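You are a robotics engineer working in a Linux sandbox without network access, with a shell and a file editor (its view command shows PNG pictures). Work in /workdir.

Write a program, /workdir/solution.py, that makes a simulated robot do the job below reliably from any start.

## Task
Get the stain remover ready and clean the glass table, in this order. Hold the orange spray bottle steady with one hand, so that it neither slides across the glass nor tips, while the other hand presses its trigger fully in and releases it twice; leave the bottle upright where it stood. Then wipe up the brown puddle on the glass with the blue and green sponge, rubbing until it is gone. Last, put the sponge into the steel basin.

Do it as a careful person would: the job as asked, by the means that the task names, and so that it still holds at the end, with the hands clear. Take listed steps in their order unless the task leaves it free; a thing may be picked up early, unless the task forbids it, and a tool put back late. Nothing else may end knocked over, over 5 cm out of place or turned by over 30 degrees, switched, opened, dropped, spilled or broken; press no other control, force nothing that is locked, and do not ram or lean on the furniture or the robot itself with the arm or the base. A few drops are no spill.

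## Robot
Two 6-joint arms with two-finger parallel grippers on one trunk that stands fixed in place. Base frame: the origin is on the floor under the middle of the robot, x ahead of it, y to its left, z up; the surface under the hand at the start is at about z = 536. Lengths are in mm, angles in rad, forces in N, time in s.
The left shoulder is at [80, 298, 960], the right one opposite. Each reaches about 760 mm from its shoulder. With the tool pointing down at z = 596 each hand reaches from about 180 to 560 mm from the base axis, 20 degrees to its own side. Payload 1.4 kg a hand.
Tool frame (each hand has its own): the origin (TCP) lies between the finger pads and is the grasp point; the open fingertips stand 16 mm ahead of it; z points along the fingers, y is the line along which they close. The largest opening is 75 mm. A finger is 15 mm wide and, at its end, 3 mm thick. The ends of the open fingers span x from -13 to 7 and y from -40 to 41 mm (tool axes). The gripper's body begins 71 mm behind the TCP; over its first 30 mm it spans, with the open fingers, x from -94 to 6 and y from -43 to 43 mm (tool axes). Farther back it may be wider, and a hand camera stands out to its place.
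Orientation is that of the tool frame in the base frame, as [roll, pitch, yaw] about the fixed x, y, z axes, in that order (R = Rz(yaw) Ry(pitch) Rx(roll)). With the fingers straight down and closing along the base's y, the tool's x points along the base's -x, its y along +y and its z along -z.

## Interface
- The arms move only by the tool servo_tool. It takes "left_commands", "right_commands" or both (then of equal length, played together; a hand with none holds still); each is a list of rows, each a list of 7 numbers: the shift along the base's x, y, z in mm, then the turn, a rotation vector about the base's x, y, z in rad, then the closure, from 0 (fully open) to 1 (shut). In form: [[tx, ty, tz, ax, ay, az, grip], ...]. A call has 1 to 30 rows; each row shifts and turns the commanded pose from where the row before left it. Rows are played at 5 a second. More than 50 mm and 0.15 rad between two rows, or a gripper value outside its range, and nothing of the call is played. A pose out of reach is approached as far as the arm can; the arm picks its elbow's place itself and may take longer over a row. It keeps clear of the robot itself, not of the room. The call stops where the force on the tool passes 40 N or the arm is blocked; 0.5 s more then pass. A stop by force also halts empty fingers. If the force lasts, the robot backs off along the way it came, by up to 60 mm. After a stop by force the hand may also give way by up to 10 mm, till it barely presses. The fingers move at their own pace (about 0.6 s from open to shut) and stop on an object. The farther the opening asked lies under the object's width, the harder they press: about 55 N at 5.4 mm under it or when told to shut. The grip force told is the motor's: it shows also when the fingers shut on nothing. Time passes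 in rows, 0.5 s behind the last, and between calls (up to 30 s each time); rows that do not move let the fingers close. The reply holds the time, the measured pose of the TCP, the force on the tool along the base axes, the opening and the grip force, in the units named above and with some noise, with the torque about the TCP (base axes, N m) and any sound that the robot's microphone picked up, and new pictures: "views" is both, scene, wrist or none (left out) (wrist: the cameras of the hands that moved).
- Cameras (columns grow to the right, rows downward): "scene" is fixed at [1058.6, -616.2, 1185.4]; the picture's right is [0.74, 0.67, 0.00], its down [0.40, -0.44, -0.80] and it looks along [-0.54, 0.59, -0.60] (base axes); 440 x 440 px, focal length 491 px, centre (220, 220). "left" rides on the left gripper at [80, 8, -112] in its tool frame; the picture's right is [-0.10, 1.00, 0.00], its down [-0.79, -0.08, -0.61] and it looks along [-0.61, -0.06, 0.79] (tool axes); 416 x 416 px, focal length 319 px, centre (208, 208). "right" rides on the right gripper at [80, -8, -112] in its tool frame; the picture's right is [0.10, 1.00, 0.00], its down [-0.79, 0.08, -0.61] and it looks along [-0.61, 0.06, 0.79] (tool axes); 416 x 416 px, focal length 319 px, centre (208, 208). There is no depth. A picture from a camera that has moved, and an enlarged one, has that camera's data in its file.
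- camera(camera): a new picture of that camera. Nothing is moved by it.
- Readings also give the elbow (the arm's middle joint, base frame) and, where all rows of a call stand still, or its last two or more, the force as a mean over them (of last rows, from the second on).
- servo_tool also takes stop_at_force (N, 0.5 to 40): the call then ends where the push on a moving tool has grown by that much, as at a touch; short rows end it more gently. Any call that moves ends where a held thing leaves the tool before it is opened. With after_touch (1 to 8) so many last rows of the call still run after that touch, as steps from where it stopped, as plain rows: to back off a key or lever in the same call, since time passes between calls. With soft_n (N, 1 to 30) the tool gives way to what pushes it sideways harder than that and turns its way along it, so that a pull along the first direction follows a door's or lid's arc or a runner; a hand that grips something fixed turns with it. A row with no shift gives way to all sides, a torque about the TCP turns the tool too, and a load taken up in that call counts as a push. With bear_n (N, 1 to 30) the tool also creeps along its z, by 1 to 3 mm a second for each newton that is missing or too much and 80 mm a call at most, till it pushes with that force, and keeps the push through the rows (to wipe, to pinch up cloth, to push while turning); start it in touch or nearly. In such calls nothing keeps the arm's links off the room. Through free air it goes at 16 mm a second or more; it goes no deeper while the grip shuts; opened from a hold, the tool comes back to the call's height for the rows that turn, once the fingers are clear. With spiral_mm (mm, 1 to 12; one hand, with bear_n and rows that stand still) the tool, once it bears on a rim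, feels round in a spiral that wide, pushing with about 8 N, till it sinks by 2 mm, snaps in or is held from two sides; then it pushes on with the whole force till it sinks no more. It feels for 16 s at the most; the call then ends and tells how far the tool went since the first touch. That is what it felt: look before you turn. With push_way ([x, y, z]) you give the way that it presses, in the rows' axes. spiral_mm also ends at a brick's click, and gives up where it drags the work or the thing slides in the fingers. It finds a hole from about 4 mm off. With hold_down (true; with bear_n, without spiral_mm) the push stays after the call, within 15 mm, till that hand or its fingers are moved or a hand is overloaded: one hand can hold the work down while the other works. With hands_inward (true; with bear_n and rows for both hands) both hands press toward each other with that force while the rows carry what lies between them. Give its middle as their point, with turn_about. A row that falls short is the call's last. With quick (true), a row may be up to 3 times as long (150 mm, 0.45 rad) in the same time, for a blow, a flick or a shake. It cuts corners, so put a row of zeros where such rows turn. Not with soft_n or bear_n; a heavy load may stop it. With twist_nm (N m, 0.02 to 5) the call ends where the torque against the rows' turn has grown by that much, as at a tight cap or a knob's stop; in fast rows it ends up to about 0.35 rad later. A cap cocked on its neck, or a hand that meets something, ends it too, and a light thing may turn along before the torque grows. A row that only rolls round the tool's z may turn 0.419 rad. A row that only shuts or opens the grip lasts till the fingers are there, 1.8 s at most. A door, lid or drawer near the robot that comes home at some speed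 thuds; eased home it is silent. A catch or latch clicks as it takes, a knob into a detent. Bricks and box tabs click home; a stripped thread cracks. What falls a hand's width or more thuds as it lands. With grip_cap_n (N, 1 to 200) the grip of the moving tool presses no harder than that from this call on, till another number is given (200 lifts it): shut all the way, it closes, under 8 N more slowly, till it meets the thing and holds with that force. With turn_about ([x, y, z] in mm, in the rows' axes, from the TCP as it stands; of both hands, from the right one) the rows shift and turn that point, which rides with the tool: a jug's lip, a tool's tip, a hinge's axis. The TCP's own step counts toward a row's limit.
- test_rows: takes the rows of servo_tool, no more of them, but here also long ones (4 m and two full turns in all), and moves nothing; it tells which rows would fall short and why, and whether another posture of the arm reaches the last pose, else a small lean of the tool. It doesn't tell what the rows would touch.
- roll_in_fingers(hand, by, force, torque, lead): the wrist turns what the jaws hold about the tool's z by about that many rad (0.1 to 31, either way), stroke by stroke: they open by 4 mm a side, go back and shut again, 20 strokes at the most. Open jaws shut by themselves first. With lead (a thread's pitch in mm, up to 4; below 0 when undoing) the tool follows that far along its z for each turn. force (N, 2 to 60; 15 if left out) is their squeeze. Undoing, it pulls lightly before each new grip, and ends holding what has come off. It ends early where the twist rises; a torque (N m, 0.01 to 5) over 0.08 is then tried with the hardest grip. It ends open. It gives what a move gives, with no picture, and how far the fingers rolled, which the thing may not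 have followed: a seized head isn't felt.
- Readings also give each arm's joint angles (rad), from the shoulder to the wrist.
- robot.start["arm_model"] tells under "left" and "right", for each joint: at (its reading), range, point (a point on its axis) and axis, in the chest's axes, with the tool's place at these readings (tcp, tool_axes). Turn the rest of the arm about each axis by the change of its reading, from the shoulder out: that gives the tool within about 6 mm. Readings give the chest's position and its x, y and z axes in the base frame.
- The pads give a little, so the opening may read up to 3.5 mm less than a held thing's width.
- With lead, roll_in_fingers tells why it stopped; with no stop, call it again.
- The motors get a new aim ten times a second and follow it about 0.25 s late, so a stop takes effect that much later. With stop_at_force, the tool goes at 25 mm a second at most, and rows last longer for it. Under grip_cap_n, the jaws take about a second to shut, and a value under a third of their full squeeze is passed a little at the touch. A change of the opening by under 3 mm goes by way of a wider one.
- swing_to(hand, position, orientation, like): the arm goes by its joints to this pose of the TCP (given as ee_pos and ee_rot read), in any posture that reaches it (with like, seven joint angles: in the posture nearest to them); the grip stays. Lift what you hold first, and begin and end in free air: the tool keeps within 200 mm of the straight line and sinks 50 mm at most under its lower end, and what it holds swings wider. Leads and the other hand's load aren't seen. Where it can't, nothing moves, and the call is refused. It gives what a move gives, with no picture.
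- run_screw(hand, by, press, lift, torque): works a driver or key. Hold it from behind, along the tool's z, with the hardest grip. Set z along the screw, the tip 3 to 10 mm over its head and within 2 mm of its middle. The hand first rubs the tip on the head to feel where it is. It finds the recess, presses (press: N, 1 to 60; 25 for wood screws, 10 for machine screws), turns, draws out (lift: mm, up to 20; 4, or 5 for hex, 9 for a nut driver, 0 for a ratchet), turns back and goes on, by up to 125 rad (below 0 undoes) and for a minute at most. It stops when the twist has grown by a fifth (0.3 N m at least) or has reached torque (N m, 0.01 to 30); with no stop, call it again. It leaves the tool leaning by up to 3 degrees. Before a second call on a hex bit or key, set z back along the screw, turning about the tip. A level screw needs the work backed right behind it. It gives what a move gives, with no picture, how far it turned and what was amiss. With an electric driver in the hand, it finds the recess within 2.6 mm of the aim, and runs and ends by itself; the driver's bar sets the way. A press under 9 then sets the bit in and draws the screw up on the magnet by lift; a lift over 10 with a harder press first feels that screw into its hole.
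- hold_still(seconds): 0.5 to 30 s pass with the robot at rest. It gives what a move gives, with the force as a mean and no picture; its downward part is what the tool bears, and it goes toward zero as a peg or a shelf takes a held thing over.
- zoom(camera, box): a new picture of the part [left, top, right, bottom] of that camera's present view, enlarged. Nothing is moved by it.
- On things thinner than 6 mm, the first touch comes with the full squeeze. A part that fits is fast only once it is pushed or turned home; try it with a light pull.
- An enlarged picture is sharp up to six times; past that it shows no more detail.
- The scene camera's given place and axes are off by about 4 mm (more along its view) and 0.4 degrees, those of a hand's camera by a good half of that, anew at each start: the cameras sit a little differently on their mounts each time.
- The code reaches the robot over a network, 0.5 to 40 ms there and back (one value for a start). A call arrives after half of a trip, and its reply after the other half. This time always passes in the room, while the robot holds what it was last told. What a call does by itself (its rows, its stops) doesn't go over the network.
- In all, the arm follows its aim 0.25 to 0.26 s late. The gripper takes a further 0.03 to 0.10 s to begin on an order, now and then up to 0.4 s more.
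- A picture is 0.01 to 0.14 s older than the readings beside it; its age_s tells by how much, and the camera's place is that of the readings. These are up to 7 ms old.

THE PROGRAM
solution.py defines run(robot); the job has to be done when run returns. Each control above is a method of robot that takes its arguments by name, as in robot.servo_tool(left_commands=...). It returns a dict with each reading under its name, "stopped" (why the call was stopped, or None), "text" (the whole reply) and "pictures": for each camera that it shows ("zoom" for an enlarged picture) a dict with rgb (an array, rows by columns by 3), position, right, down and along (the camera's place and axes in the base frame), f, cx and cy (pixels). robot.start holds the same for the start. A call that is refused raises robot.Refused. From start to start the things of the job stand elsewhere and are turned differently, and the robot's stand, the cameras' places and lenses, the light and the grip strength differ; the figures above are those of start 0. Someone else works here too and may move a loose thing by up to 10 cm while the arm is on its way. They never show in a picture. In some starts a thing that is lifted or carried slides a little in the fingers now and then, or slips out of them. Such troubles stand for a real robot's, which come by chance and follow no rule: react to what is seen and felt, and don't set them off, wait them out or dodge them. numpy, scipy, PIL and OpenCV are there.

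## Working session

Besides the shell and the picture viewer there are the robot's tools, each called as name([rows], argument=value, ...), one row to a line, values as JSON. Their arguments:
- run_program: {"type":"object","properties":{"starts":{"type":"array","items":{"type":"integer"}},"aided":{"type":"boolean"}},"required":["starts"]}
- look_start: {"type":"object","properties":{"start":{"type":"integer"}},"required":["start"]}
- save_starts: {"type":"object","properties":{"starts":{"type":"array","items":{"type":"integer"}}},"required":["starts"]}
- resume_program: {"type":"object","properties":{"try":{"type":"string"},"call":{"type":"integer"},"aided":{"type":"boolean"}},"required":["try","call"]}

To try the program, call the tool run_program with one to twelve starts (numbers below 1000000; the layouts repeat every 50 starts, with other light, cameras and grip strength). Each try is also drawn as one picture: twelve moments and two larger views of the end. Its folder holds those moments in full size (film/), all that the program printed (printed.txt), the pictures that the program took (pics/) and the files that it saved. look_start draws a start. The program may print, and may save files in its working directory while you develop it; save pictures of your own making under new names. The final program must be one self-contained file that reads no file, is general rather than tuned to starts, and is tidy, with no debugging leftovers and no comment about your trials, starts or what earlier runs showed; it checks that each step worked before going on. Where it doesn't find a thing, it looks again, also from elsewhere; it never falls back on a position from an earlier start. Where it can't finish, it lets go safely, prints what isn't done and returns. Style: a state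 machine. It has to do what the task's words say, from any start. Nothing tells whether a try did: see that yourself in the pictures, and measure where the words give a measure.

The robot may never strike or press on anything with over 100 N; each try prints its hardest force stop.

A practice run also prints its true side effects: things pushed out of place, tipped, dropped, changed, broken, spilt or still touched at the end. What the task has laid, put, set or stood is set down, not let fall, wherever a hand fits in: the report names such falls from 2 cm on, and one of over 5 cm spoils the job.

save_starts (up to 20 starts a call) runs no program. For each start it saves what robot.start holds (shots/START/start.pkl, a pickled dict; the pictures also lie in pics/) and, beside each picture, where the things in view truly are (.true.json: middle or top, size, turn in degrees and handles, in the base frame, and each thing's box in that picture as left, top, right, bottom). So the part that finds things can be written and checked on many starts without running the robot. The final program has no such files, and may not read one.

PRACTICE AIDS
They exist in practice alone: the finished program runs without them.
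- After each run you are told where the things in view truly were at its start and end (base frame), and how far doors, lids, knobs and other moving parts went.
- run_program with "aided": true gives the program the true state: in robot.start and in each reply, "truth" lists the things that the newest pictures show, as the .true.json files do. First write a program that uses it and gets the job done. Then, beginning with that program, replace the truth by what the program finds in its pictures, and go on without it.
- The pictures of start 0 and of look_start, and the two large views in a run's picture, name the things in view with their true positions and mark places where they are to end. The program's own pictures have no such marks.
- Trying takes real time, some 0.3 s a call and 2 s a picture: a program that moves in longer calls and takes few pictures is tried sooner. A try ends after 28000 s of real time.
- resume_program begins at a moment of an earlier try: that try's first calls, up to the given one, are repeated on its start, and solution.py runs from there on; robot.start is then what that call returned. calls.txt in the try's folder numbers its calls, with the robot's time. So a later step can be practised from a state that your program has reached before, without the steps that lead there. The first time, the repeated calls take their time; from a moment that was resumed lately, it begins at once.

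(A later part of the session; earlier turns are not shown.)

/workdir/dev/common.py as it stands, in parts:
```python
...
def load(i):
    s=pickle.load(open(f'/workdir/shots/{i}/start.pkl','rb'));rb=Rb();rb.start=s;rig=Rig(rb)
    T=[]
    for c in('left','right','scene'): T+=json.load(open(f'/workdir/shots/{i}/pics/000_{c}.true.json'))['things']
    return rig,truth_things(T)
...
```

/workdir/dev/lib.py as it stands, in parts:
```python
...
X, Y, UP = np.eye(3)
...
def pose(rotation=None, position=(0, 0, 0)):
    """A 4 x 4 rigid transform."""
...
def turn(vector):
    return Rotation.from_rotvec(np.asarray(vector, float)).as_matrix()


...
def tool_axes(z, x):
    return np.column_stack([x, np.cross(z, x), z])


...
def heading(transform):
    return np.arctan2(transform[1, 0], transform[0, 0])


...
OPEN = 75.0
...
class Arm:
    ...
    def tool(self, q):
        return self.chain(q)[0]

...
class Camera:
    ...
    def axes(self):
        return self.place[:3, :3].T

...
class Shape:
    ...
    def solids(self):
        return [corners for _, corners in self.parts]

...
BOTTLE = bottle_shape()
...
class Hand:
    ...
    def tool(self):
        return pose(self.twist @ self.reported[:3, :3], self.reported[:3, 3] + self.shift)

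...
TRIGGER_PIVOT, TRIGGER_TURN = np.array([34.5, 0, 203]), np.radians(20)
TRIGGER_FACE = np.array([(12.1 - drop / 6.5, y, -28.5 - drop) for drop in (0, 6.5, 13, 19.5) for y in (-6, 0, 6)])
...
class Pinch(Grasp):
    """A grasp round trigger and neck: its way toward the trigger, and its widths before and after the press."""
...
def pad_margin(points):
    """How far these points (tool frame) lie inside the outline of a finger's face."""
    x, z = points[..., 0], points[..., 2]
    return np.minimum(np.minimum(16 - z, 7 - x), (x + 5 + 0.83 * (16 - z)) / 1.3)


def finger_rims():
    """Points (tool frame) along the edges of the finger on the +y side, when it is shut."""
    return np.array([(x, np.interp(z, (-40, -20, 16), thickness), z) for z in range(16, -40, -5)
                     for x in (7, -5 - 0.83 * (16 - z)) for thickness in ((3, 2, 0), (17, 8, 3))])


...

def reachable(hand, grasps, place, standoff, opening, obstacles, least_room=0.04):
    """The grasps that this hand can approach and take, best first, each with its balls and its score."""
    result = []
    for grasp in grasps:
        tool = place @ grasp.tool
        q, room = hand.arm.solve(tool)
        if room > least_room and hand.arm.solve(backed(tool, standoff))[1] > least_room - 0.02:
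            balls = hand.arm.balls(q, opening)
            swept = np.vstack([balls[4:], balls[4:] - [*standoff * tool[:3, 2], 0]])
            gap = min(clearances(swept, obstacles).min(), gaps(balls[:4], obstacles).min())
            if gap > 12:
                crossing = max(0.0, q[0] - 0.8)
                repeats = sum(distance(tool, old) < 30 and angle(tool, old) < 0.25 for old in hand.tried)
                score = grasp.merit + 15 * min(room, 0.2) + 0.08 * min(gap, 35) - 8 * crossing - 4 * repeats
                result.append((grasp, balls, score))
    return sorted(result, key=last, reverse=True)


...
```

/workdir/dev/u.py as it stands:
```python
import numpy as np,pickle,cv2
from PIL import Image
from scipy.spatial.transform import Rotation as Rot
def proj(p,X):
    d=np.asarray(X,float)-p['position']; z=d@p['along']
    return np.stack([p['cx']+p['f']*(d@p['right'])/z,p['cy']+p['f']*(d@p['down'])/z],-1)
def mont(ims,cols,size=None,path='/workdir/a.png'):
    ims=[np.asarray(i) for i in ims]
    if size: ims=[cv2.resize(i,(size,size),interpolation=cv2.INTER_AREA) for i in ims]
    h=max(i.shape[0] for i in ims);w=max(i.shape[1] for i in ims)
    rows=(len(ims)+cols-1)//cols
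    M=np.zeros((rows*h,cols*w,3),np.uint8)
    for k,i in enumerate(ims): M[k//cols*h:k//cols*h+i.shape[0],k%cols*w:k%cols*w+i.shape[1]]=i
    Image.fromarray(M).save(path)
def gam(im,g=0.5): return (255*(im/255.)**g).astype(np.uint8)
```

```bash
cd /workdir; python3 - <<'E'
def sub(f,a,b):
    s=open('src/'+f).read(); assert s.count(a)==1,(f,a,s.count(a)); open('src/'+f,'w').write(s.replace(a,b))
s=open('src/60_grasps.py').read()
a=s.index('def finger_rims');b=s.index('def reachable')
s=s[:a]+'''def finger_face():
    """Points (tool frame) on the face and along the outer edges of the finger on the +y side, when it is shut."""
    def inner(z):
        return np.interp(z, (-40, -20, 16), (3, 2, 0))

    def outer(z):
        return np.interp(z, (-40, -20, 16), (17, 8, 3))

    face = [(x, inner(z), z) for z in range(16, -57, -6) for x in (*range(7, z - 21, -8), z - 21)]
    return np.array(face + [(x, outer(z), z) for z in range(16, -39, -6) for x in (7, z - 21)])


def seat_pinch(axes, across, walls):
    """Where fingers with these axes cover trigger and neck and have the most room to head and shoulder."""
    spots = np.array([height * UP - depth * axes[:, 2] for height in range(141, 169, 3) for depth in range(-10, 13, 2)])
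    back = -across * (1, 1, 0) / np.hypot(*across[:2])
    neck = np.array([back * (16.4 if z > 161 else 13.5) + z * UP for z in range(142, 180, 4)])

    def touch(points, way, middle=slice(None)):
        margins = pad_margin((points - spots[:, None]) @ axes)
        covered = margins >= np.minimum(-3, margins.max(1, keepdims=True))
        return margins[:, middle].max(1), np.where(covered, (points - spots[:, None]) @ way, -np.inf).max(1)

    def room(middles, openings):
        faces = [(finger_face() * (1, s, 1) + s * openings[:, None, None] / 2 * Y) @ axes.T for s in (-1, 1)]
        points = np.concatenate(faces, 1) + (spots + middles[:, None] * across)[:, None]
        return np.min([(points @ wall[:, :3].T + wall[:, 3]).max(2).min(1) for wall in walls], 0)

    ridge = TRIGGER_FACE[:, 1] == 0
    on_neck, rear = touch(neck, -across)
    on_trigger, front = touch(TRIGGER_PIVOT + TRIGGER_FACE, across, ridge)
    on_pressed, pressed = touch(TRIGGER_PIVOT + TRIGGER_FACE @ turn(TRIGGER_TURN * Y).T, across, ridge)
    merits = np.min([on_neck - 1, on_trigger, on_pressed, room((front - rear) / 2, front + rear),
                     room((front - rear) / 2, np.full(len(spots), OPEN)), room((pressed - rear) / 2, pressed + rear)], 0)
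    k = merits.argmax()
    return Pinch(pose(axes, spots[k] + (front[k] - rear[k]) / 2 * across), min(merits[k], 7.5),
                 across, front[k] + rear[k], pressed[k] + rear[k])


@functools.cache
def trigger_pinches():
    """Pinches from either side, with one finger before the trigger and one behind the neck."""
    body, nozzle, head, tail = (BOTTLE.solids[k] for k in (0, 4, -2, -1))
    walls = [np.unique(ConvexHull(solid).equations.round(2), axis=0)
             for solid in (body[body[:, 2] > 100], nozzle, head, tail)]
    pinches, mirror = [], np.diag([1, -1, 1])
    for camera, slope, swing, roll in itertools.product((1, -1), range(-8, 41, 8), range(-20, 37, 7), (-10, 0, 10)):
        turned = Rotation.from_euler("yxz", [-roll, slope, -swing], degrees=True).as_matrix()
        pinch = seat_pinch(turned @ tool_axes(-Y, camera * UP), turned @ X, walls)
        if pinch.merit > 1.5:
            pinch.merit -= abs(roll) / 10 + max(0, abs(swing) - 15) / 6 + abs(slope) / 30
            twin = pose(mirror @ pinch.tool[:3, :3] @ mirror, mirror @ pinch.tool[:3, 3])
            pinches += [pinch, replace(pinch, tool=twin, across=mirror @ pinch.across)]
    return pinches


'''+s[b:]
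open('src/60_grasps.py','w').write(s)
E
cat src/[0-9]* > dev/lib.py; cd dev; cat > ttab.py <<'E'
from common import *
body, nozzle, head, tail = (BOTTLE.solids[k] for k in (0, 4, -2, -1))
walls = [np.unique(ConvexHull(solid).equations.round(2), axis=0) for solid in (body[body[:, 2] > 100], nozzle, head, tail)]
t=time.time()
sw=range(-35,50,7)
for cam in(1,-1):
  for roll in(-10,0,10):
    print('cam',cam,'roll',roll,'swing',list(sw))
    for slope in range(-16,49,8):
        row=[]
        for swing in sw:
            turned = Rotation.from_euler("yxz", [-roll, slope, -swing], degrees=True).as_matrix()
            row.append(seat_pinch(turned @ tool_axes(-Y, cam * UP), turned @ X, walls).merit)
        print(f'{slope:4d}',' '.join(f'{v:4.1f}' if v>0 else '   .' for v in row))
print(time.time()-t)
print(sorted(round(np.degrees(heading(load(i)[1]['bottle'].place))) for i in range(30)))
E
python3 ttab.py
```

```text
cam 1 roll -10 swing [-35, -28, -21, -14, -7, 0, 7, 14, 21, 28, 35, 42, 49]
 -16  2.4  6.6  6.2  6.9  6.9  6.1  4.8  4.8  4.8  4.2  5.2  5.6  4.4
  -8  2.1  5.4  6.0  5.2  6.7  6.3  5.6  5.0  4.9  5.1  5.3  6.7  6.8
   0  1.0  4.3  3.9  3.6  5.2  6.2  6.4  6.5  6.7  6.3  6.1  7.0  7.2
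   8  0.7  1.5  2.0  2.3  3.9  5.5  6.5  7.3  7.5  7.0  7.5  7.5  7.5
  16    .    .    .  0.8  2.0  4.2  5.5  6.7  7.5  7.5  7.5  7.5  7.5
  24    .    .    .    .  1.0  3.0  5.2  7.5  7.5  7.5  7.5  7.5  7.5
  32    .    .    .    .    .  2.1  4.4  6.3  7.5  7.5  7.5  7.5  7.5
  40    .    .    .    .    .  0.2  3.6  6.0  7.5  7.5  7.5  7.5  7.5
  48    .    .    .    .    .    .  2.1  5.2  7.5  7.5  7.5  7.5  7.5
cam 1 roll 0 swing [-35, -28, -21, -14, -7, 0, 7, 14, 21, 28, 35, 42, 49]
 -16  0.9  2.6  2.4  3.0  3.6  5.2  5.2  5.3  5.6  5.6  5.6  5.6  5.6
  -8  1.3  1.9  3.1  4.4  6.1  6.4  6.1  5.9  5.9  6.1  6.3  6.6  7.4
   0  1.0  3.0  3.8  5.1  6.5  7.1  7.3  7.2  7.3  7.2  7.1  7.3  7.5
   8  1.0  3.2  4.2  5.4  6.5  7.3  7.5  7.5  7.5  7.5  7.5  7.5  7.5
  16  1.1  3.2  3.9  5.2  6.1  7.5  7.5  7.5  7.5  7.5  7.5  7.5  7.5
  24  0.5  2.3  3.2  4.9  5.8  7.3  7.5  7.5  7.5  7.5  7.5  7.5  7.5
  32    .    .  0.5  2.8  5.0  7.2  7.2  7.5  7.5  7.5  7.5  7.5  7.5
  40    .    .    .  1.0  3.3  5.7  7.4  7.5  7.5  7.2  6.6  6.3  6.2
  48    .    .    .    .  1.7  4.4  5.9  7.3  6.0  5.0  4.9  4.5  4.4
cam 1 roll 10 swing [-35, -28, -21, -14, -7, 0, 7, 14, 21, 28, 35, 42, 49]
 -16    .    .    .    .  0.1  1.8  1.7  1.8  2.0  2.2  2.0  1.9  2.1
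  -8    .    .    .  0.2  2.2  4.4  4.4  4.7  4.6  4.8  4.8  4.6  4.7
   0    .    .  1.3  2.7  4.4  5.6  5.7  5.9  5.9  5.9  5.9  5.7  5.9
   8  0.4  1.3  2.6  5.2  6.9  7.0  7.0  7.0  7.0  7.0  7.0  7.0  7.0
  16  0.7  2.2  3.3  4.6  6.3  7.2  7.5  7.5  7.5  7.5  7.5  7.5  7.5
  24  0.6  1.9  3.2  4.9  7.2  7.5  7.5  7.5  7.5  7.5  7.5  6.8  7.4
  32  0.2  0.8  3.7  5.0  6.1  7.5  7.5  7.5  6.3  6.3  6.0  5.2  5.6
  40    .  0.3  2.2  4.2  6.1  7.3  6.8  6.1  5.1  4.2  2.9  2.8  3.3
  48    .    .  0.9  3.2  5.7  6.3  5.8  4.2  3.2  1.5  0.8  0.6  1.1
cam -1 roll -10 swing [-35, -28, -21, -14, -7, 0, 7, 14, 21, 28, 35, 42, 49]
 -16    .    .    .  0.2  3.1  5.2  7.0  7.5  7.5  7.5  7.5  7.5  7.5
  -8    .    .    .    .  1.2  3.4  5.7  7.5  7.5  7.5  7.5  7.5  7.5
   0    .    .    .    .    .  2.0  4.6  7.3  7.5  7.5  7.5  5.9  5.6
   8    .    .    .    .    .  0.5  3.2  5.7  7.4  6.8  4.3  2.5  2.3
  16    .    .    .    .    .    .  1.3  4.0  3.8  3.5    .    .  1.2
  24    .    .    .    .    .    .    .  1.7  0.3    .    .    .  0.9
  32    .    .    .    .    .    .    .    .    .    .    .    .    .
  40    .    .    .    .    .    .    .    .    .    .    .    .    .
  48    .    .    .    .    .    .    .    .    .    .    .    .    .
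cam -1 roll 0 swing [-35, -28, -21, -14, -7, 0, 7, 14, 21, 28, 35, 42, 49]
 -16    .    .  2.0  3.3  5.9  7.0  7.5  7.5  7.5  7.5  7.5  7.5  7.3
  -8    .    .    .  1.3  3.9  6.9  7.0  7.5  7.5  7.5  6.8  6.5  5.3
   0    .    .    .    .  2.0  5.1  7.0  7.0  6.6  5.3  5.0  4.2  1.9
   8    .    .    .    .  0.1  3.6  5.1  5.3  4.9  2.0  1.0  0.7    .
  16    .    .    .    .    .  1.9  3.9  3.2  1.0    .    .    .    .
  24    .    .    .    .    .    .  1.3    .    .    .    .    .    .
  32    .    .    .    .    .    .    .    .    .    .    .    .    .
  40    .    .    .    .    .    .    .    .    .    .    .    .    .
  48    .    .    .    .    .    .    .    .    .    .    .    .    .
cam -1 roll 10 swing [-35, -28, -21, -14, -7, 0, 7, 14, 21, 28, 35, 42, 49]
 -16    .  0.8  1.5  3.3  4.9  6.9  7.5  7.5  7.2  7.0  6.6  6.3  5.2
  -8    .    .  0.4  2.8  4.2  6.3  7.0  7.1  5.9  5.4  4.9  4.3  3.2
   0    .    .    .  1.2  4.1  5.4  6.7  5.4  4.1  3.0  1.6  0.3    .
   8    .    .    .  0.5  2.0  3.7  4.6  3.2  1.4    .    .    .    .
  16    .    .    .    .  0.7  3.1  0.7    .    .    .    .    .    .
  24    .    .    .    .    .    .    .    .    .    .    .    .    .
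  32    .    .    .    .    .    .    .    .    .    .    .    .    .
  40    .    .    .    .    .    .    .    .    .    .    .    .    .
  48    .    .    .    .    .    .    .    .    .    .    .    .    .
67.85851550102234
[-165, -142, -127, -125, -123, -103, -102, -87, -84, -68, -51, -49, -45, -28, -11, -4, 3, 10, 42, 55, 56, 69, 90, 99, 105, 126, 129, 147, 153, 154]
```

```bash
cd /workdir; wc -l src/* dev/log.py; cat build.sh; cat src/00_head* src/10_geometry* src/20_arm*
```

```text
    7 src/00_head.py
  101 src/10_geometry.py
  185 src/20_arm.py
  350 src/30_vision.py
  131 src/40_finding.py
  260 src/50_motion.py
  131 src/60_grasps.py
  131 src/62_sponge.py
  150 src/65_scout.py
  302 src/70_job.py
   92 dev/log.py
 1840 total
#!/bin/bash
cd /workdir; cat "$@" > solution.py; python3 -m py_compile solution.py
"""Prime a spray bottle with two hands, wipe up a puddle with a sponge and put the sponge into a basin.

The scene camera finds the things. Each hand then homes in with its own camera by fitting the thing's outline,
which also tells how far the soft arm lies from where it reads. The job itself is the state machine `Job`.
Lengths are in mm, angles in rad and forces in N, in the robot's base frame unless told otherwise.
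"""

import collections
import contextlib
import enum
import functools
import itertools
import operator
import re
from dataclasses import dataclass, replace

import cv2
import numpy as np
from scipy.optimize import least_squares
from scipy.spatial import ConvexHull
from scipy.spatial.distance import cdist
from scipy.spatial.transform import Rotation

TABLE_Z = 536.0
X, Y, UP = np.eye(3)
last = operator.itemgetter(-1)


# --------------------------------------------------------------------------- geometry

def pose(rotation=None, position=(0, 0, 0)):
    """A 4 x 4 rigid transform."""
    result = np.eye(4)
    if rotation is not None:
        result[:3, :3] = rotation
    result[:3, 3] = position
    return result


def turn(vector):
    return Rotation.from_rotvec(np.asarray(vector, float)).as_matrix()


def turn_between(first, second):
    """The rotation vector that takes the first pose's axes to the second's."""
    return Rotation.from_matrix(second[:3, :3] @ first[:3, :3].T).as_rotvec()


def tool_axes(z, x):
    return np.column_stack([x, np.cross(z, x), z])


def apply(transform, points):
    return np.asarray(points, float) @ transform[:3, :3].T + transform[:3, 3]


def swung(transform, pivot, first, second, share=1.0):
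    """The pose turned about the pivot by this share of the turn that takes the first direction to the second."""
    axis = np.cross(first, second)
    size = np.linalg.norm(axis) + 1e-12
    rotation = turn(share * np.arctan2(size, np.dot(first, second)) * axis / size)
    return pose(rotation, pivot - rotation @ pivot) @ transform


def shifted(transform, offset):
    return pose(transform[:3, :3], transform[:3, 3] + offset)


def backed(tool, distance):
    """The tool pose drawn back along its fingers."""
    return shifted(tool, -distance * tool[:3, 2])


def raised(transform, height):
    return shifted(transform, height * UP)


def standing(x, y, yaw):
    return pose(turn(yaw * UP), (x, y, TABLE_Z))


def pointing_down(position, yaw=0.0):
    return pose(turn(yaw * UP) @ tool_axes(-UP, -X), position)


def levelled(place, pivot):
    """Where a thing stands on the table, if it shows at this place to a camera that leans about the pivot."""
    upright = swung(place, pivot, place[:3, 2], UP)
    return standing(*upright[:2, 3], heading(upright))


def heading(transform):
    return np.arctan2(transform[1, 0], transform[0, 0])


def between(first, second, share):
    return pose(turn(share * turn_between(first, second)) @ first[:3, :3],
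                first[:3, 3] + share * (second[:3, 3] - first[:3, 3]))


def distance(first, second):
    return float(np.linalg.norm(first[:3, 3] - second[:3, 3]))


def angle(first, second):
    return float(np.linalg.norm(turn_between(first, second)))


# --------------------------------------------------------------------------- arm model

JOINTS = [0, 1, 3, 4, 5, 6]
OPEN = 75.0


def hand_balls(opening, side):
    """Balls (x, y, z, radius) that cover a hand, in its tool frame; the first four are the fingertips."""
    finger = [(1, 2, 10, 7), (-4, 3, -4, 11), (-4, 6, -26, 12), (-26, 6, -28, 12),
              (-8, 14, -55, 17), (-42, 14, -56, 17), (-78, 14, -62, 17)]
    balls = [(x, s * (opening / 2 + y), z, r) for x, y, z, r in finger for s in (-1, 1)]
    balls += [(x, y, -82, 20) for x in (-12, -44, -76) for y in (-25, 25)]
    balls += [(-44, 0, -115, 32), (-82, 0, -104, 18), (-44, 0, -160, 35),
              (15, 0, -128, 10), (48, 4 * side, -127, 12), (85, 8 * side, -126, 19)]
    return np.array(balls, float)


class Arm:
    """Closed-form kinematics of one arm: base yaw, three pitch joints, wrist yaw and roll."""

    UPPER, FORE, FORE_BEND = 264.0, 252.2, np.arctan2(60, 245)
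    SHOULDER, LINK, WRIST = 20.0, 74.0, np.array([-44.0, 0.0, -166.3])

    def __init__(self, start, name):
        model = start["arm_model"][name]
        self.side = 1 if name == "left" else -1
        self.low, self.high = np.array(model["range"])[JOINTS].T
        self.root = np.array(start["chest position"]) + [*model["point"][0][:2], 0.0]

    def solve(self, tool):
        """The joint angles for a tool pose, and the room (rad) left to limits and full stretch."""
        x, z = tool[:3, 0], tool[:3, 2]
        wrist = apply(tool, self.WRIST) - self.root
        azimuth = np.arctan2(wrist[1], wrist[0])
        out = np.array([np.cos(azimuth), np.sin(azimuth), 0.0])
        pitch = np.arctan2(-z[2], z @ out)
        yaw = np.arcsin(np.clip(z[1] * out[0] - z[0] * out[1], -1, 1))
        reach = np.hypot(wrist[0], wrist[1]) - self.SHOULDER - self.LINK * np.cos(pitch)
        rise = wrist[2] + self.LINK * np.sin(pitch)
        span = np.hypot(reach, rise)
        a, b = self.UPPER, self.FORE
        shoulder = np.pi / 2 - np.arctan2(rise, reach) - np.arccos(
            np.clip((a * a + span * span - b * b) / (2 * a * span), -1, 1))
        elbow = self.FORE_BEND + np.arccos(np.clip((span * span - a * a - b * b) / (2 * a * b), -1, 1))
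        under = -np.sin(pitch) * out - np.cos(pitch) * UP
        roll = np.arctan2(np.cross(under, x) @ z, under @ x)
        q = np.array([-self.side * azimuth, shoulder, elbow, pitch - shoulder - elbow + np.pi / 2,
                      np.pi / 2 + self.side * yaw, -self.side * roll])
        room = min((q - self.low).min(), (self.high - q).min(), (a + b - span) / 100, 1.45 - abs(yaw))
        return q, room

    def nearest(self, tool):
        """The joint angles for a tool pose, which may lean a little at the edge of the reach; else None."""
        q, room = self.solve(tool)
        if room > 0.01:
            return q

        def misfit(trial):
            reached = self.tool(trial)
            return np.concatenate([reached[:3, 3] - tool[:3, 3], 40 * turn_between(reached, tool)])

        low, high = self.low + 0.01, self.high - 0.01
        low[2] = self.FORE_BEND + 0.13
        fit = least_squares(misfit, np.clip(q, low, high), bounds=(low, high))
        return fit.x if np.linalg.norm(fit.fun) < 4 else None

    def chain(self, q):
        """The tool pose, and the shoulder, elbow, forearm corner, wrist motors as points."""
        azimuth = -self.side * q[0]
        out = np.array([np.cos(azimuth), np.sin(azimuth), 0.0])
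        left = np.array([-out[1], out[0], 0.0])

        def along(pitch):
            return np.cos(pitch) * out - np.sin(pitch) * UP

        fore = q[1] + q[2] - np.pi / 2
        pitch, yaw, roll = fore + q[3], self.side * (q[4] - np.pi / 2), -self.side * q[5]
        shoulder = self.root + self.SHOULDER * out
        elbow = shoulder + self.UPPER * along(q[1] - np.pi / 2)
        bend = elbow + self.FORE * along(fore - self.FORE_BEND)
        wrist = bend + self.LINK * along(pitch)
        z, under = np.cos(yaw) * along(pitch) + np.sin(yaw) * left, along(pitch + np.pi / 2)
        axes = tool_axes(z, np.cos(roll) * under + np.sin(roll) * np.cross(z, under))
        corner = bend - 200 * along(fore)
        return pose(axes, wrist - axes @ self.WRIST), (shoulder, elbow, corner, bend, wrist - 40 * under)

    def tool(self, q):
        return self.chain(q)[0]

    def inward(self, place):
        """The level direction from this place toward the shoulder."""
        way = (self.root - place[:3, 3]) * [1, 1, 0]
        return way / np.linalg.norm(way)

    def balls(self, q, opening=OPEN, load=None):
        """Balls that cover the hand, what it holds (given in the tool frame) and the links."""
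        tool, (shoulder, elbow, corner, bend, motor) = self.chain(q)
        hand = hand_balls(opening, self.side)
        if load is not None:
            hand = np.vstack([hand, load])
        links = [(*motor, 40), (*bend, 46), (*elbow, 52)]
        links += [(*(bend + s * (corner - bend)), 40) for s in (0.25, 0.5, 0.75, 1.0)]
        links += [(*(elbow + s * (shoulder - elbow)), 48) for s in (0.25, 0.5)]
        return np.vstack([placed(tool, hand), links])


def placed(transform, balls):
    return np.column_stack([apply(transform, balls[:, :3]), balls[:, 3]])


def gaps(balls, obstacles):
    """How far each obstacle ball is from the nearest of these balls."""
    return (cdist(balls[:, :3], obstacles[:, :3]) - balls[:, None, 3]).min(0) - obstacles[:, 3]


def clearances(balls, obstacles):
    """The room to each obstacle ball, and then to the table, its sides and the robot's chest and column."""
    centres, radii = balls[:, :3], balls[:, 3]
    table = centres[:, 2] - TABLE_Z
    sides = 560 - np.abs(centres[:, 1])
    chest = np.linalg.norm(np.maximum(np.abs(centres - (20, 0, 838)) - (150, 430, 38), 0), axis=1)
    column = np.hypot(centres[:, 0], centres[:, 1]) - 85
    return np.concatenate([gaps(balls, obstacles), [(room - radii).min() for room in (table, sides, chest, column)]])


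def unblocked(eye, points, balls):
    """Which points show from the eye past these balls."""
    rays, centres = points - eye, balls[:, :3] - eye
    outside = np.linalg.norm(centres, axis=1) > balls[:, 3] + 5
    shares = np.clip(rays @ centres.T / (rays ** 2).sum(1)[:, None], 0, 1)
    misses = np.linalg.norm(shares[..., None] * rays[:, None] - centres, axis=2)
    return ~((misses < balls[:, 3]) & outside).any(1)


def plan_route(arm, begin, end, obstacles, opening, load, margin=25.0):
    """Joint angles in small steps from begin to end that keep clear of the obstacles, or None.

    An obstacle that is nearer than the margin to an end of the route may be that near close to this end.
    """
    def clearance(q):
        return clearances(arm.balls(q, opening, load), obstacles)

    def leg(first, second):
        steps = int(np.abs(second - first).max() / 0.04) + 1
        return [first + (second - first) * k / steps for k in range(1, steps + 1)]

    ends = [(arm.tool(q), clearance(q)) for q in (begin, end)]

    def is_clear(q):
        tool = arm.tool(q)
        needed = np.min([room - 2 + 0.15 * distance(tool, at) for at, room in ends], axis=0)
        return (clearance(q) >= np.minimum(needed, margin)).all()

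    def near(tool, height, inwards):
        for inward in inwards:
            q, room = arm.solve(shifted(tool, height * UP + inward * arm.inward(tool)))
            if room > 0.03:
                return [q]
        return []

    def over(*heights):
        return [q for (at, _), height in zip(ends, heights) if height for q in near(at, height, (0, 40, 80))]

    def detours():
        yield from (over(*heights) for heights in ((0, 0), (0, 60), (60, 0), (60, 60)))
        if load is not None:
            for inward, shares in itertools.product((50, -50, 100, -100, 150), ([0.5], [0.25, 0.75])):
                yield [q for s in shares for q in near(arm.tool(begin + s * (end - begin)), 0, [inward])]
        yield from (over(*heights) for heights in ((0, 130), (130, 0), (130, 130), (220, 220), (300, 300)))
        chance = np.random.default_rng(0)
        for attempt in range(400):
            spread = 0.2 + attempt / 600
            shares = [0.5] if attempt % 2 else [0.25, 0.75]
            yield [np.clip(begin + s * (end - begin) + chance.normal(0, spread, 6), arm.low + 0.15, arm.high - 0.15)
                   for s in shares]

    for stops in detours():
        if any(arm.solve(arm.tool(q))[1] < 0.02 or not is_clear(q) for q in stops):
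            continue
        path = [q for a, b in itertools.pairwise([begin, *stops, end]) for q in leg(a, b)]
        if all(is_clear(q) for q in path[::2]) and all(is_clear(q) for q in path[1::2]):
            return path
    return None
```

```bash
cd /workdir; cat src/50_motion* src/60_grasps*
```

```text
# --------------------------------------------------------------------------- moving

class Setback(Exception):
    """A step did not work out; it may be tried again."""


@dataclass
class Load:
    """What a hand holds, and the tool's pose in that thing's frame."""

    shape: Shape
    grasp: np.ndarray

    @property
    def balls(self):
        return placed(np.linalg.inv(self.grasp), self.shape.balls)


class Hand:
    """Drives one arm and its camera.

    The joints stick, so each is aimed past its goal by its slack. The tool lies off its reading by `twist` and
    `shift`, which the camera measures; all poses given to a hand or told by it have that error taken out.
    """

    SLACK = np.array([4.5, 13.5, 7.0, 6.0, 5.0, 5.0]) / 1000

    def __init__(self, rig, name):
        self.rig, self.name = rig, name
        self.arm = Arm(rig.robot.start, name)
        self.command, self.closure, self.bias = self.reported, 0.0, np.zeros(6)
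        self.twist, self.shift = np.eye(3), np.zeros(3)
        self.load, self.tried = None, []
        self.camera = Camera(rig.robot.start["pictures"][name])
        self.mount = np.linalg.inv(self.reported) @ self.camera.place
        self.mount_errors = [(np.zeros(3), 0.01)]

    @property
    def reported(self):
        reading = self.rig.reading
        return pose(Rotation.from_euler("xyz", reading[self.name + "_ee_rot"]).as_matrix(),
                    reading[self.name + "_ee_pos"])

    @property
    def tool(self):
        return pose(self.twist @ self.reported[:3, :3], self.reported[:3, 3] + self.shift)

    @property
    def q(self):
        return np.array(self.rig.reading[self.name + "_joint angles"])[JOINTS]

    @property
    def opening(self):
        return self.rig.reading[self.name + "_opening"]

    @property
    def squeeze(self):
        return self.rig.reading[self.name + "_grip_force"]

    @property
    def cargo(self):
        return None if self.load is None else self.load.balls

    def holds(self):
        return self.squeeze > 3 and self.opening > held_width(self.load.shape) - 6

    def balls(self):
        return self.arm.balls(self.q, self.opening, self.cargo) + [*self.shift, 0]

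    def play(self, aims, closures, retries=4, **options):
        """Commands these tool poses, as the robot reads them, one a row.

        The robot also stops for a held thing that has only eased off a pad for a moment; the move then goes on.
        """
        steps = []
        for begin, aim, closure in zip([self.command, *aims], aims, closures):
            count = int(max(distance(begin, aim) / 48, angle(begin, aim) / 0.145)) + 1
            steps += [(between(begin, aim, k / count), closure) for k in range(1, count + 1)]
        for first in range(0, len(steps), 30):
            rows = []
            for aim, closure in steps[first:first + 30]:
                row = [*(aim - self.command)[:3, 3], *turn_between(self.command, aim), closure]
                rows.append(np.round(row, 6).tolist())
                self.command, self.closure = aim, closure
            stop = self.rig.call("servo_tool", **{self.name + "_commands": rows}, **options)["stopped"]
            if stop:
                self.command = self.reported
                eased = re.search(r"row (\d+).*left the tool", stop)
                if eased and retries and (self.load is None or self.holds()):
                    self.play(*zip(*steps[first + int(eased[1]) - 1:]), retries - 1, **options)
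                    return
                self.bias = np.zeros(6)
                raise Setback(f"the {self.name} arm {stop}")

    def follow(self, path, closures=None, touching=False, **options):
        """Takes the arm through these joint angles, one set a row; in free air it learns how each joint sags."""
        aim, before, way = self.arm.solve(self.command)[0], self.q, np.zeros(6)
        aims = []
        for q in path:
            moves = np.abs(q - before) > 0.0012
            way = np.where(moves, np.sign(q - before), way)
            before = np.where(moves, q, before)
            aim = np.clip(np.where(moves, q + self.bias + way * self.SLACK, aim), self.arm.low, self.arm.high)
            aims.append(self.arm.tool(aim))
        self.play(aims, closures or [self.closure] * len(aims), **options)
        if not touching:
            lag = aim - self.q - way * self.SLACK
            self.bias = np.clip(np.where(way != 0, 0.3 * self.bias + 0.7 * lag, self.bias), -0.03, 0.03)

    def joints_for(self, tool):
        q = self.arm.nearest(pose(self.twist.T @ tool[:3, :3], tool[:3, 3] - self.shift))
        if q is None:
            raise Setback(f"the {self.name} arm does not reach there")
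        return q

    def glide(self, goal, step=10.0, tolerance=None, touching=False):
        """Moves in a straight line and, with a tolerance (mm), corrects till it is there."""
        begin = self.tool
        count = int(max(distance(begin, goal) / step, angle(begin, goal) / 0.1)) + 1
        path = [self.joints_for(between(begin, goal, k / count)) for k in range(1, count + 1)]
        self.follow(path, touching=touching)
        for _ in range(4 if tolerance else 0):
            aim = self.arm.tool(path[-1])
            if distance(self.reported, aim) < tolerance and angle(self.reported, aim) < 0.015 * tolerance:
                break
            self.follow(path[-1:])

    def withdraw(self, offset):
        """Moves straight by the offset, or by as much of it as the arm reaches."""
        for share in (1.0, 0.7, 0.4):
            if self.arm.nearest(shifted(self.reported, share * offset)) is not None:
                self.glide(shifted(self.tool, share * offset))
                return

    def route(self, goal, obstacles):
        try:
            end = self.joints_for(goal)
        except Setback:
            return None
        return plan_route(self.arm, self.q, end, obstacles - [*self.shift, 0], self.opening, self.cargo)

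    def travel_to_first(self, goals, obstacles):
        """Moves to the first of these goals that has a route clear of the obstacles and the other arm, and gives it."""
        obstacles = np.vstack([obstacles, self.rig.other(self).balls()])
        for goal in goals[:15]:
            path = self.route(goal, obstacles)
            if path:
                self.follow(path[1:-3:2] + path[-3:])
                return goal
        raise Setback(f"the {self.name} arm has no free route")

    def travel(self, goal, obstacles):
        self.travel_to_first([goal], obstacles)

    def rest(self):
        """Aims each joint where it is, so that its friction holds it either way."""
        self.play([self.arm.tool(self.q + self.bias)], [self.closure])

    def set_jaws(self, opening, force=None):
        options, rows = ({}, 3) if force is None else ({"grip_cap_n": force}, 7)
        self.play([self.command] * rows, [closure_for(opening)] * rows, **options)

    def check_mount(self, picture):
        """Notes how far the open fingers show from where the camera's stated place puts them."""
        view, tool = View(picture), self.reported
        view.seen[int(view.project(apply(tool, (7, 0, -22)))[1]):] = 0
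        spread = np.array([3, 3, 3, 0.001, 0.001, 0.001])
        place, found = fit_shape(fingers_shape(self.opening), view, tool, spread, (10, 6, 4, 3))
        self.mount_errors.append((apply(np.linalg.inv(tool), place[:3, 3]), found ** 4))

    def eye_at(self, tool):
        errors, weights = zip(*self.mount_errors)
        return tool @ shifted(self.mount, -np.average(errors, 0, weights))

    def look(self):
        picture = self.rig.picture("camera", camera=self.name)
        if self.opening > OPEN - 3 and len(self.mount_errors) < 6:
            self.check_mount(picture)
        view = View(picture)
        view.place = self.eye_at(self.tool)
        view.hide(self.tool, hand_solids(self.opening), 0.02)
        view.hide_balls(self.rig.other(self).balls())
        if self.load:
            view.hide(self.tool @ np.linalg.inv(self.load.grasp), self.load.shape.solids, 0.04)
        return view

    def facing(self, tool, point, share):
        """The tool pose turned by this share of what brings the point into the free middle of the hand's picture."""
        eye = self.eye_at(tool)
        return swung(tool, eye[:3, 3], eye[:3, :3] @ (0, -0.18, 1), point - eye[:3, 3], share)

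    def recognise(self, shape, guess, view=None, roughly=True):
        """The place at which the hand sees a thing, of which it has a rough or a close guess."""
        view = view or self.look()
        if roughly:
            place, score = max((fit_shape(shape, view, start, np.array([12, 12, 12, 0.06, 0.06, 0.08]))
                                for start in (guess, slide_onto(shape, view, guess, 70))), key=last)
        else:
            place, score = fit_shape(shape, view, guess, np.array([3, 3, 3, 0.02, 0.02, 0.02]), (12, 8, 5, 4, 3, 3))
        if score < 0.6:
            raise Setback(f"the {self.name} hand does not see the {shape.tint} thing where it was")
        return place

    def correct(self, seen, place):
        """Takes the hand to lie so that a thing which shows at `seen` is at `place`."""
        tool = place @ np.linalg.inv(seen) @ self.tool
        self.twist, self.shift = tool[:3, :3] @ self.reported[:3, :3].T, tool[:3, 3] - self.reported[:3, 3]

    def forget_error(self):
        self.twist, self.shift = np.eye(3), np.zeros(3)

    def level_on(self, seen):
        """Corrects the hand's lean and height by a thing that stands on the table, and gives the thing's place."""
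        place = levelled(seen, self.tool[:3, 3])
        self.correct(seen, place)
        return place


def closure_for(opening):
    return float(np.clip(1 - opening / OPEN, 0, 1))


class Rig:
    """The robot with its newest readings."""

    def __init__(self, robot):
        self.robot = robot
        self.reading = dict(robot.start)
        self.camera = Camera(robot.start["pictures"]["scene"])
        self.left, self.right = Hand(self, "left"), Hand(self, "right")
        self.hands = (self.left, self.right)

    def other(self, hand):
        return self.right if hand is self.left else self.left

    def call(self, control, **arguments):
        try:
            reply = getattr(self.robot, control)(**arguments)
        except self.robot.Refused as refusal:
            raise Setback(f"{control} was refused: {refusal}") from refusal
        self.reading.update(reply)
        return reply

    def picture(self, control, **arguments):
        return next(iter(self.call(control, **arguments)["pictures"].values()))

    def look(self, around=None, radius=0.0):
        """The scene camera's view, or its part within the radius of a point, without what the arms hide."""
        if around is None:
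            picture = self.picture("camera", camera="scene")
        else:
            half = np.clip(radius * self.camera.focal / self.camera.depth(around), 30, self.camera.size.min() / 2)
            middle = np.clip(self.camera.project(around), half, self.camera.size - half)
            picture = self.picture("zoom", camera="scene", box=[*(middle - half).tolist(), *(middle + half).tolist()])
        view = View(picture, fixed=True)
        for hand in self.hands:
            view.hide_balls(hand.balls() + [0, 0, 0, 6])
        return view


# --------------------------------------------------------------------------- grasps on the bottle

HEAD_WIDTH = 24.0
TRIGGER_PIVOT, TRIGGER_TURN = np.array([34.5, 0, 203]), np.radians(20)
TRIGGER_FACE = np.array([(12.1 - drop / 6.5, y, -28.5 - drop) for drop in (0, 6.5, 13, 19.5) for y in (-6, 0, 6)])
HOLD_STANDOFF, PINCH_STANDOFF = 50.0, 45.0


@dataclass
class Grasp:
    """A tool pose in a thing's own frame, and how good it is (higher is better)."""

    tool: np.ndarray
    merit: float


@dataclass
class Pinch(Grasp):
    """A grasp round trigger and neck: its way toward the trigger, and its widths before and after the press."""

    across: np.ndarray
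    released: float
    pressed: float


def head_holds():
    """Holds across the spray head, from above, from behind or from the front."""
    for degrees, flip, ahead in itertools.product(range(-90, 91, 10), (1, -1), (-17, -6, 5, 17, 30)):
        if flip * degrees <= 10:
            pitch = np.radians(degrees)
            z = np.sin(pitch) * X - np.cos(pitch) * UP
            x = flip * (np.cos(pitch) * X + np.sin(pitch) * UP)
            spot = np.array([ahead, 0, 209 + ahead / 8]) - 5 * z
            yield Grasp(pose(tool_axes(z, x), spot), -abs(flip * degrees + 15) / 50 - abs(ahead + degrees / 10) / 15)


def pad_margin(points):
    """How far these points (tool frame) lie inside the outline of a finger's face."""
    x, z = points[..., 0], points[..., 2]
    return np.minimum(np.minimum(16 - z, 7 - x), (x + 5 + 0.83 * (16 - z)) / 1.3)


def finger_face():
    """Points (tool frame) on the face and along the outer edges of the finger on the +y side, when it is shut."""
    def inner(z):
        return np.interp(z, (-40, -20, 16), (3, 2, 0))

    def outer(z):
        return np.interp(z, (-40, -20, 16), (17, 8, 3))

    face = [(x, inner(z), z) for z in range(16, -57, -6) for x in (*range(7, z - 21, -8), z - 21)]
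    return np.array(face + [(x, outer(z), z) for z in range(16, -39, -6) for x in (7, z - 21)])


def seat_pinch(axes, across, walls):
    """Where fingers with these axes cover trigger and neck and have the most room to head and shoulder."""
    spots = np.array([height * UP - depth * axes[:, 2] for height in range(141, 169, 3) for depth in range(-10, 13, 2)])
    back = -across * (1, 1, 0) / np.hypot(*across[:2])
    neck = np.array([back * (16.4 if z > 161 else 13.5) + z * UP for z in range(142, 180, 4)])

    def touch(points, way, middle=slice(None)):
        margins = pad_margin((points - spots[:, None]) @ axes)
        covered = margins >= np.minimum(-3, margins.max(1, keepdims=True))
        return margins[:, middle].max(1), np.where(covered, (points - spots[:, None]) @ way, -np.inf).max(1)

    def room(middles, openings):
        faces = [(finger_face() * (1, s, 1) + s * openings[:, None, None] / 2 * Y) @ axes.T for s in (-1, 1)]
        points = np.concatenate(faces, 1) + (spots + middles[:, None] * across)[:, None]
        return np.min([(points @ wall[:, :3].T + wall[:, 3]).max(2).min(1) for wall in walls], 0)

    ridge = TRIGGER_FACE[:, 1] == 0
    on_neck, rear = touch(neck, -across)
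    on_trigger, front = touch(TRIGGER_PIVOT + TRIGGER_FACE, across, ridge)
    on_pressed, pressed = touch(TRIGGER_PIVOT + TRIGGER_FACE @ turn(TRIGGER_TURN * Y).T, across, ridge)
    merits = np.min([on_neck - 1, on_trigger, on_pressed, room((front - rear) / 2, front + rear),
                     room((front - rear) / 2, np.full(len(spots), OPEN)), room((pressed - rear) / 2, pressed + rear)], 0)
    k = merits.argmax()
    return Pinch(pose(axes, spots[k] + (front[k] - rear[k]) / 2 * across), min(merits[k], 7.5),
                 across, front[k] + rear[k], pressed[k] + rear[k])


@functools.cache
def trigger_pinches():
    """Pinches from either side, with one finger before the trigger and one behind the neck."""
    body, nozzle, head, tail = (BOTTLE.solids[k] for k in (0, 4, -2, -1))
    walls = [np.unique(ConvexHull(solid).equations.round(2), axis=0)
             for solid in (body[body[:, 2] > 100], nozzle, head, tail)]
    pinches, mirror = [], np.diag([1, -1, 1])
    for camera, slope, swing, roll in itertools.product((1, -1), range(-8, 41, 8), range(-20, 37, 7), (-10, 0, 10)):
        turned = Rotation.from_euler("yxz", [-roll, slope, -swing], degrees=True).as_matrix()
        pinch = seat_pinch(turned @ tool_axes(-Y, camera * UP), turned @ X, walls)
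        if pinch.merit > 1.5:
            pinch.merit -= abs(roll) / 10 + max(0, abs(swing) - 15) / 6 + abs(slope) / 30
            twin = pose(mirror @ pinch.tool[:3, :3] @ mirror, mirror @ pinch.tool[:3, 3])
            pinches += [pinch, replace(pinch, tool=twin, across=mirror @ pinch.across)]
    return pinches


def reachable(hand, grasps, place, standoff, opening, obstacles, least_room=0.04):
    """The grasps that this hand can approach and take, best first, each with its balls and its score."""
    result = []
    for grasp in grasps:
        tool = place @ grasp.tool
        q, room = hand.arm.solve(tool)
        if room > least_room and hand.arm.solve(backed(tool, standoff))[1] > least_room - 0.02:
            balls = hand.arm.balls(q, opening)
            swept = np.vstack([balls[4:], balls[4:] - [*standoff * tool[:3, 2], 0]])
            gap = min(clearances(swept, obstacles).min(), gaps(balls[:4], obstacles).min())
            if gap > 12:
                crossing = max(0.0, q[0] - 0.8)
                repeats = sum(distance(tool, old) < 30 and angle(tool, old) < 0.25 for old in hand.tried)
                score = grasp.merit + 15 * min(room, 0.2) + 0.08 * min(gap, 35) - 8 * crossing - 4 * repeats
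                result.append((grasp, balls, score))
    return sorted(result, key=last, reverse=True)


def plan_pumping(rig, bottle, obstacles):
    """Ways to share the work, best first: (holding hand, hold, pressing hand, pinch)."""
    for least_room, least_gap in ((0.04, 7), (0.015, 4)):
        plans = []
        for holder in rig.hands:
            presser = rig.other(holder)
            holds = reachable(holder, head_holds(), bottle, HOLD_STANDOFF, HEAD_WIDTH, obstacles, least_room)
            pinches = reachable(presser, trigger_pinches(), bottle, PINCH_STANDOFF, OPEN, obstacles, least_room)
            for (hold, first, a), (pinch, second, b) in itertools.product(holds, pinches):
                gap = gaps(first, second).min()
                if gap > least_gap:
                    plans.append((holder, hold, presser, pinch, a + b + 0.2 * min(gap, 22)))
        yield from (plan[:-1] for plan in sorted(plans, key=last, reverse=True))
```

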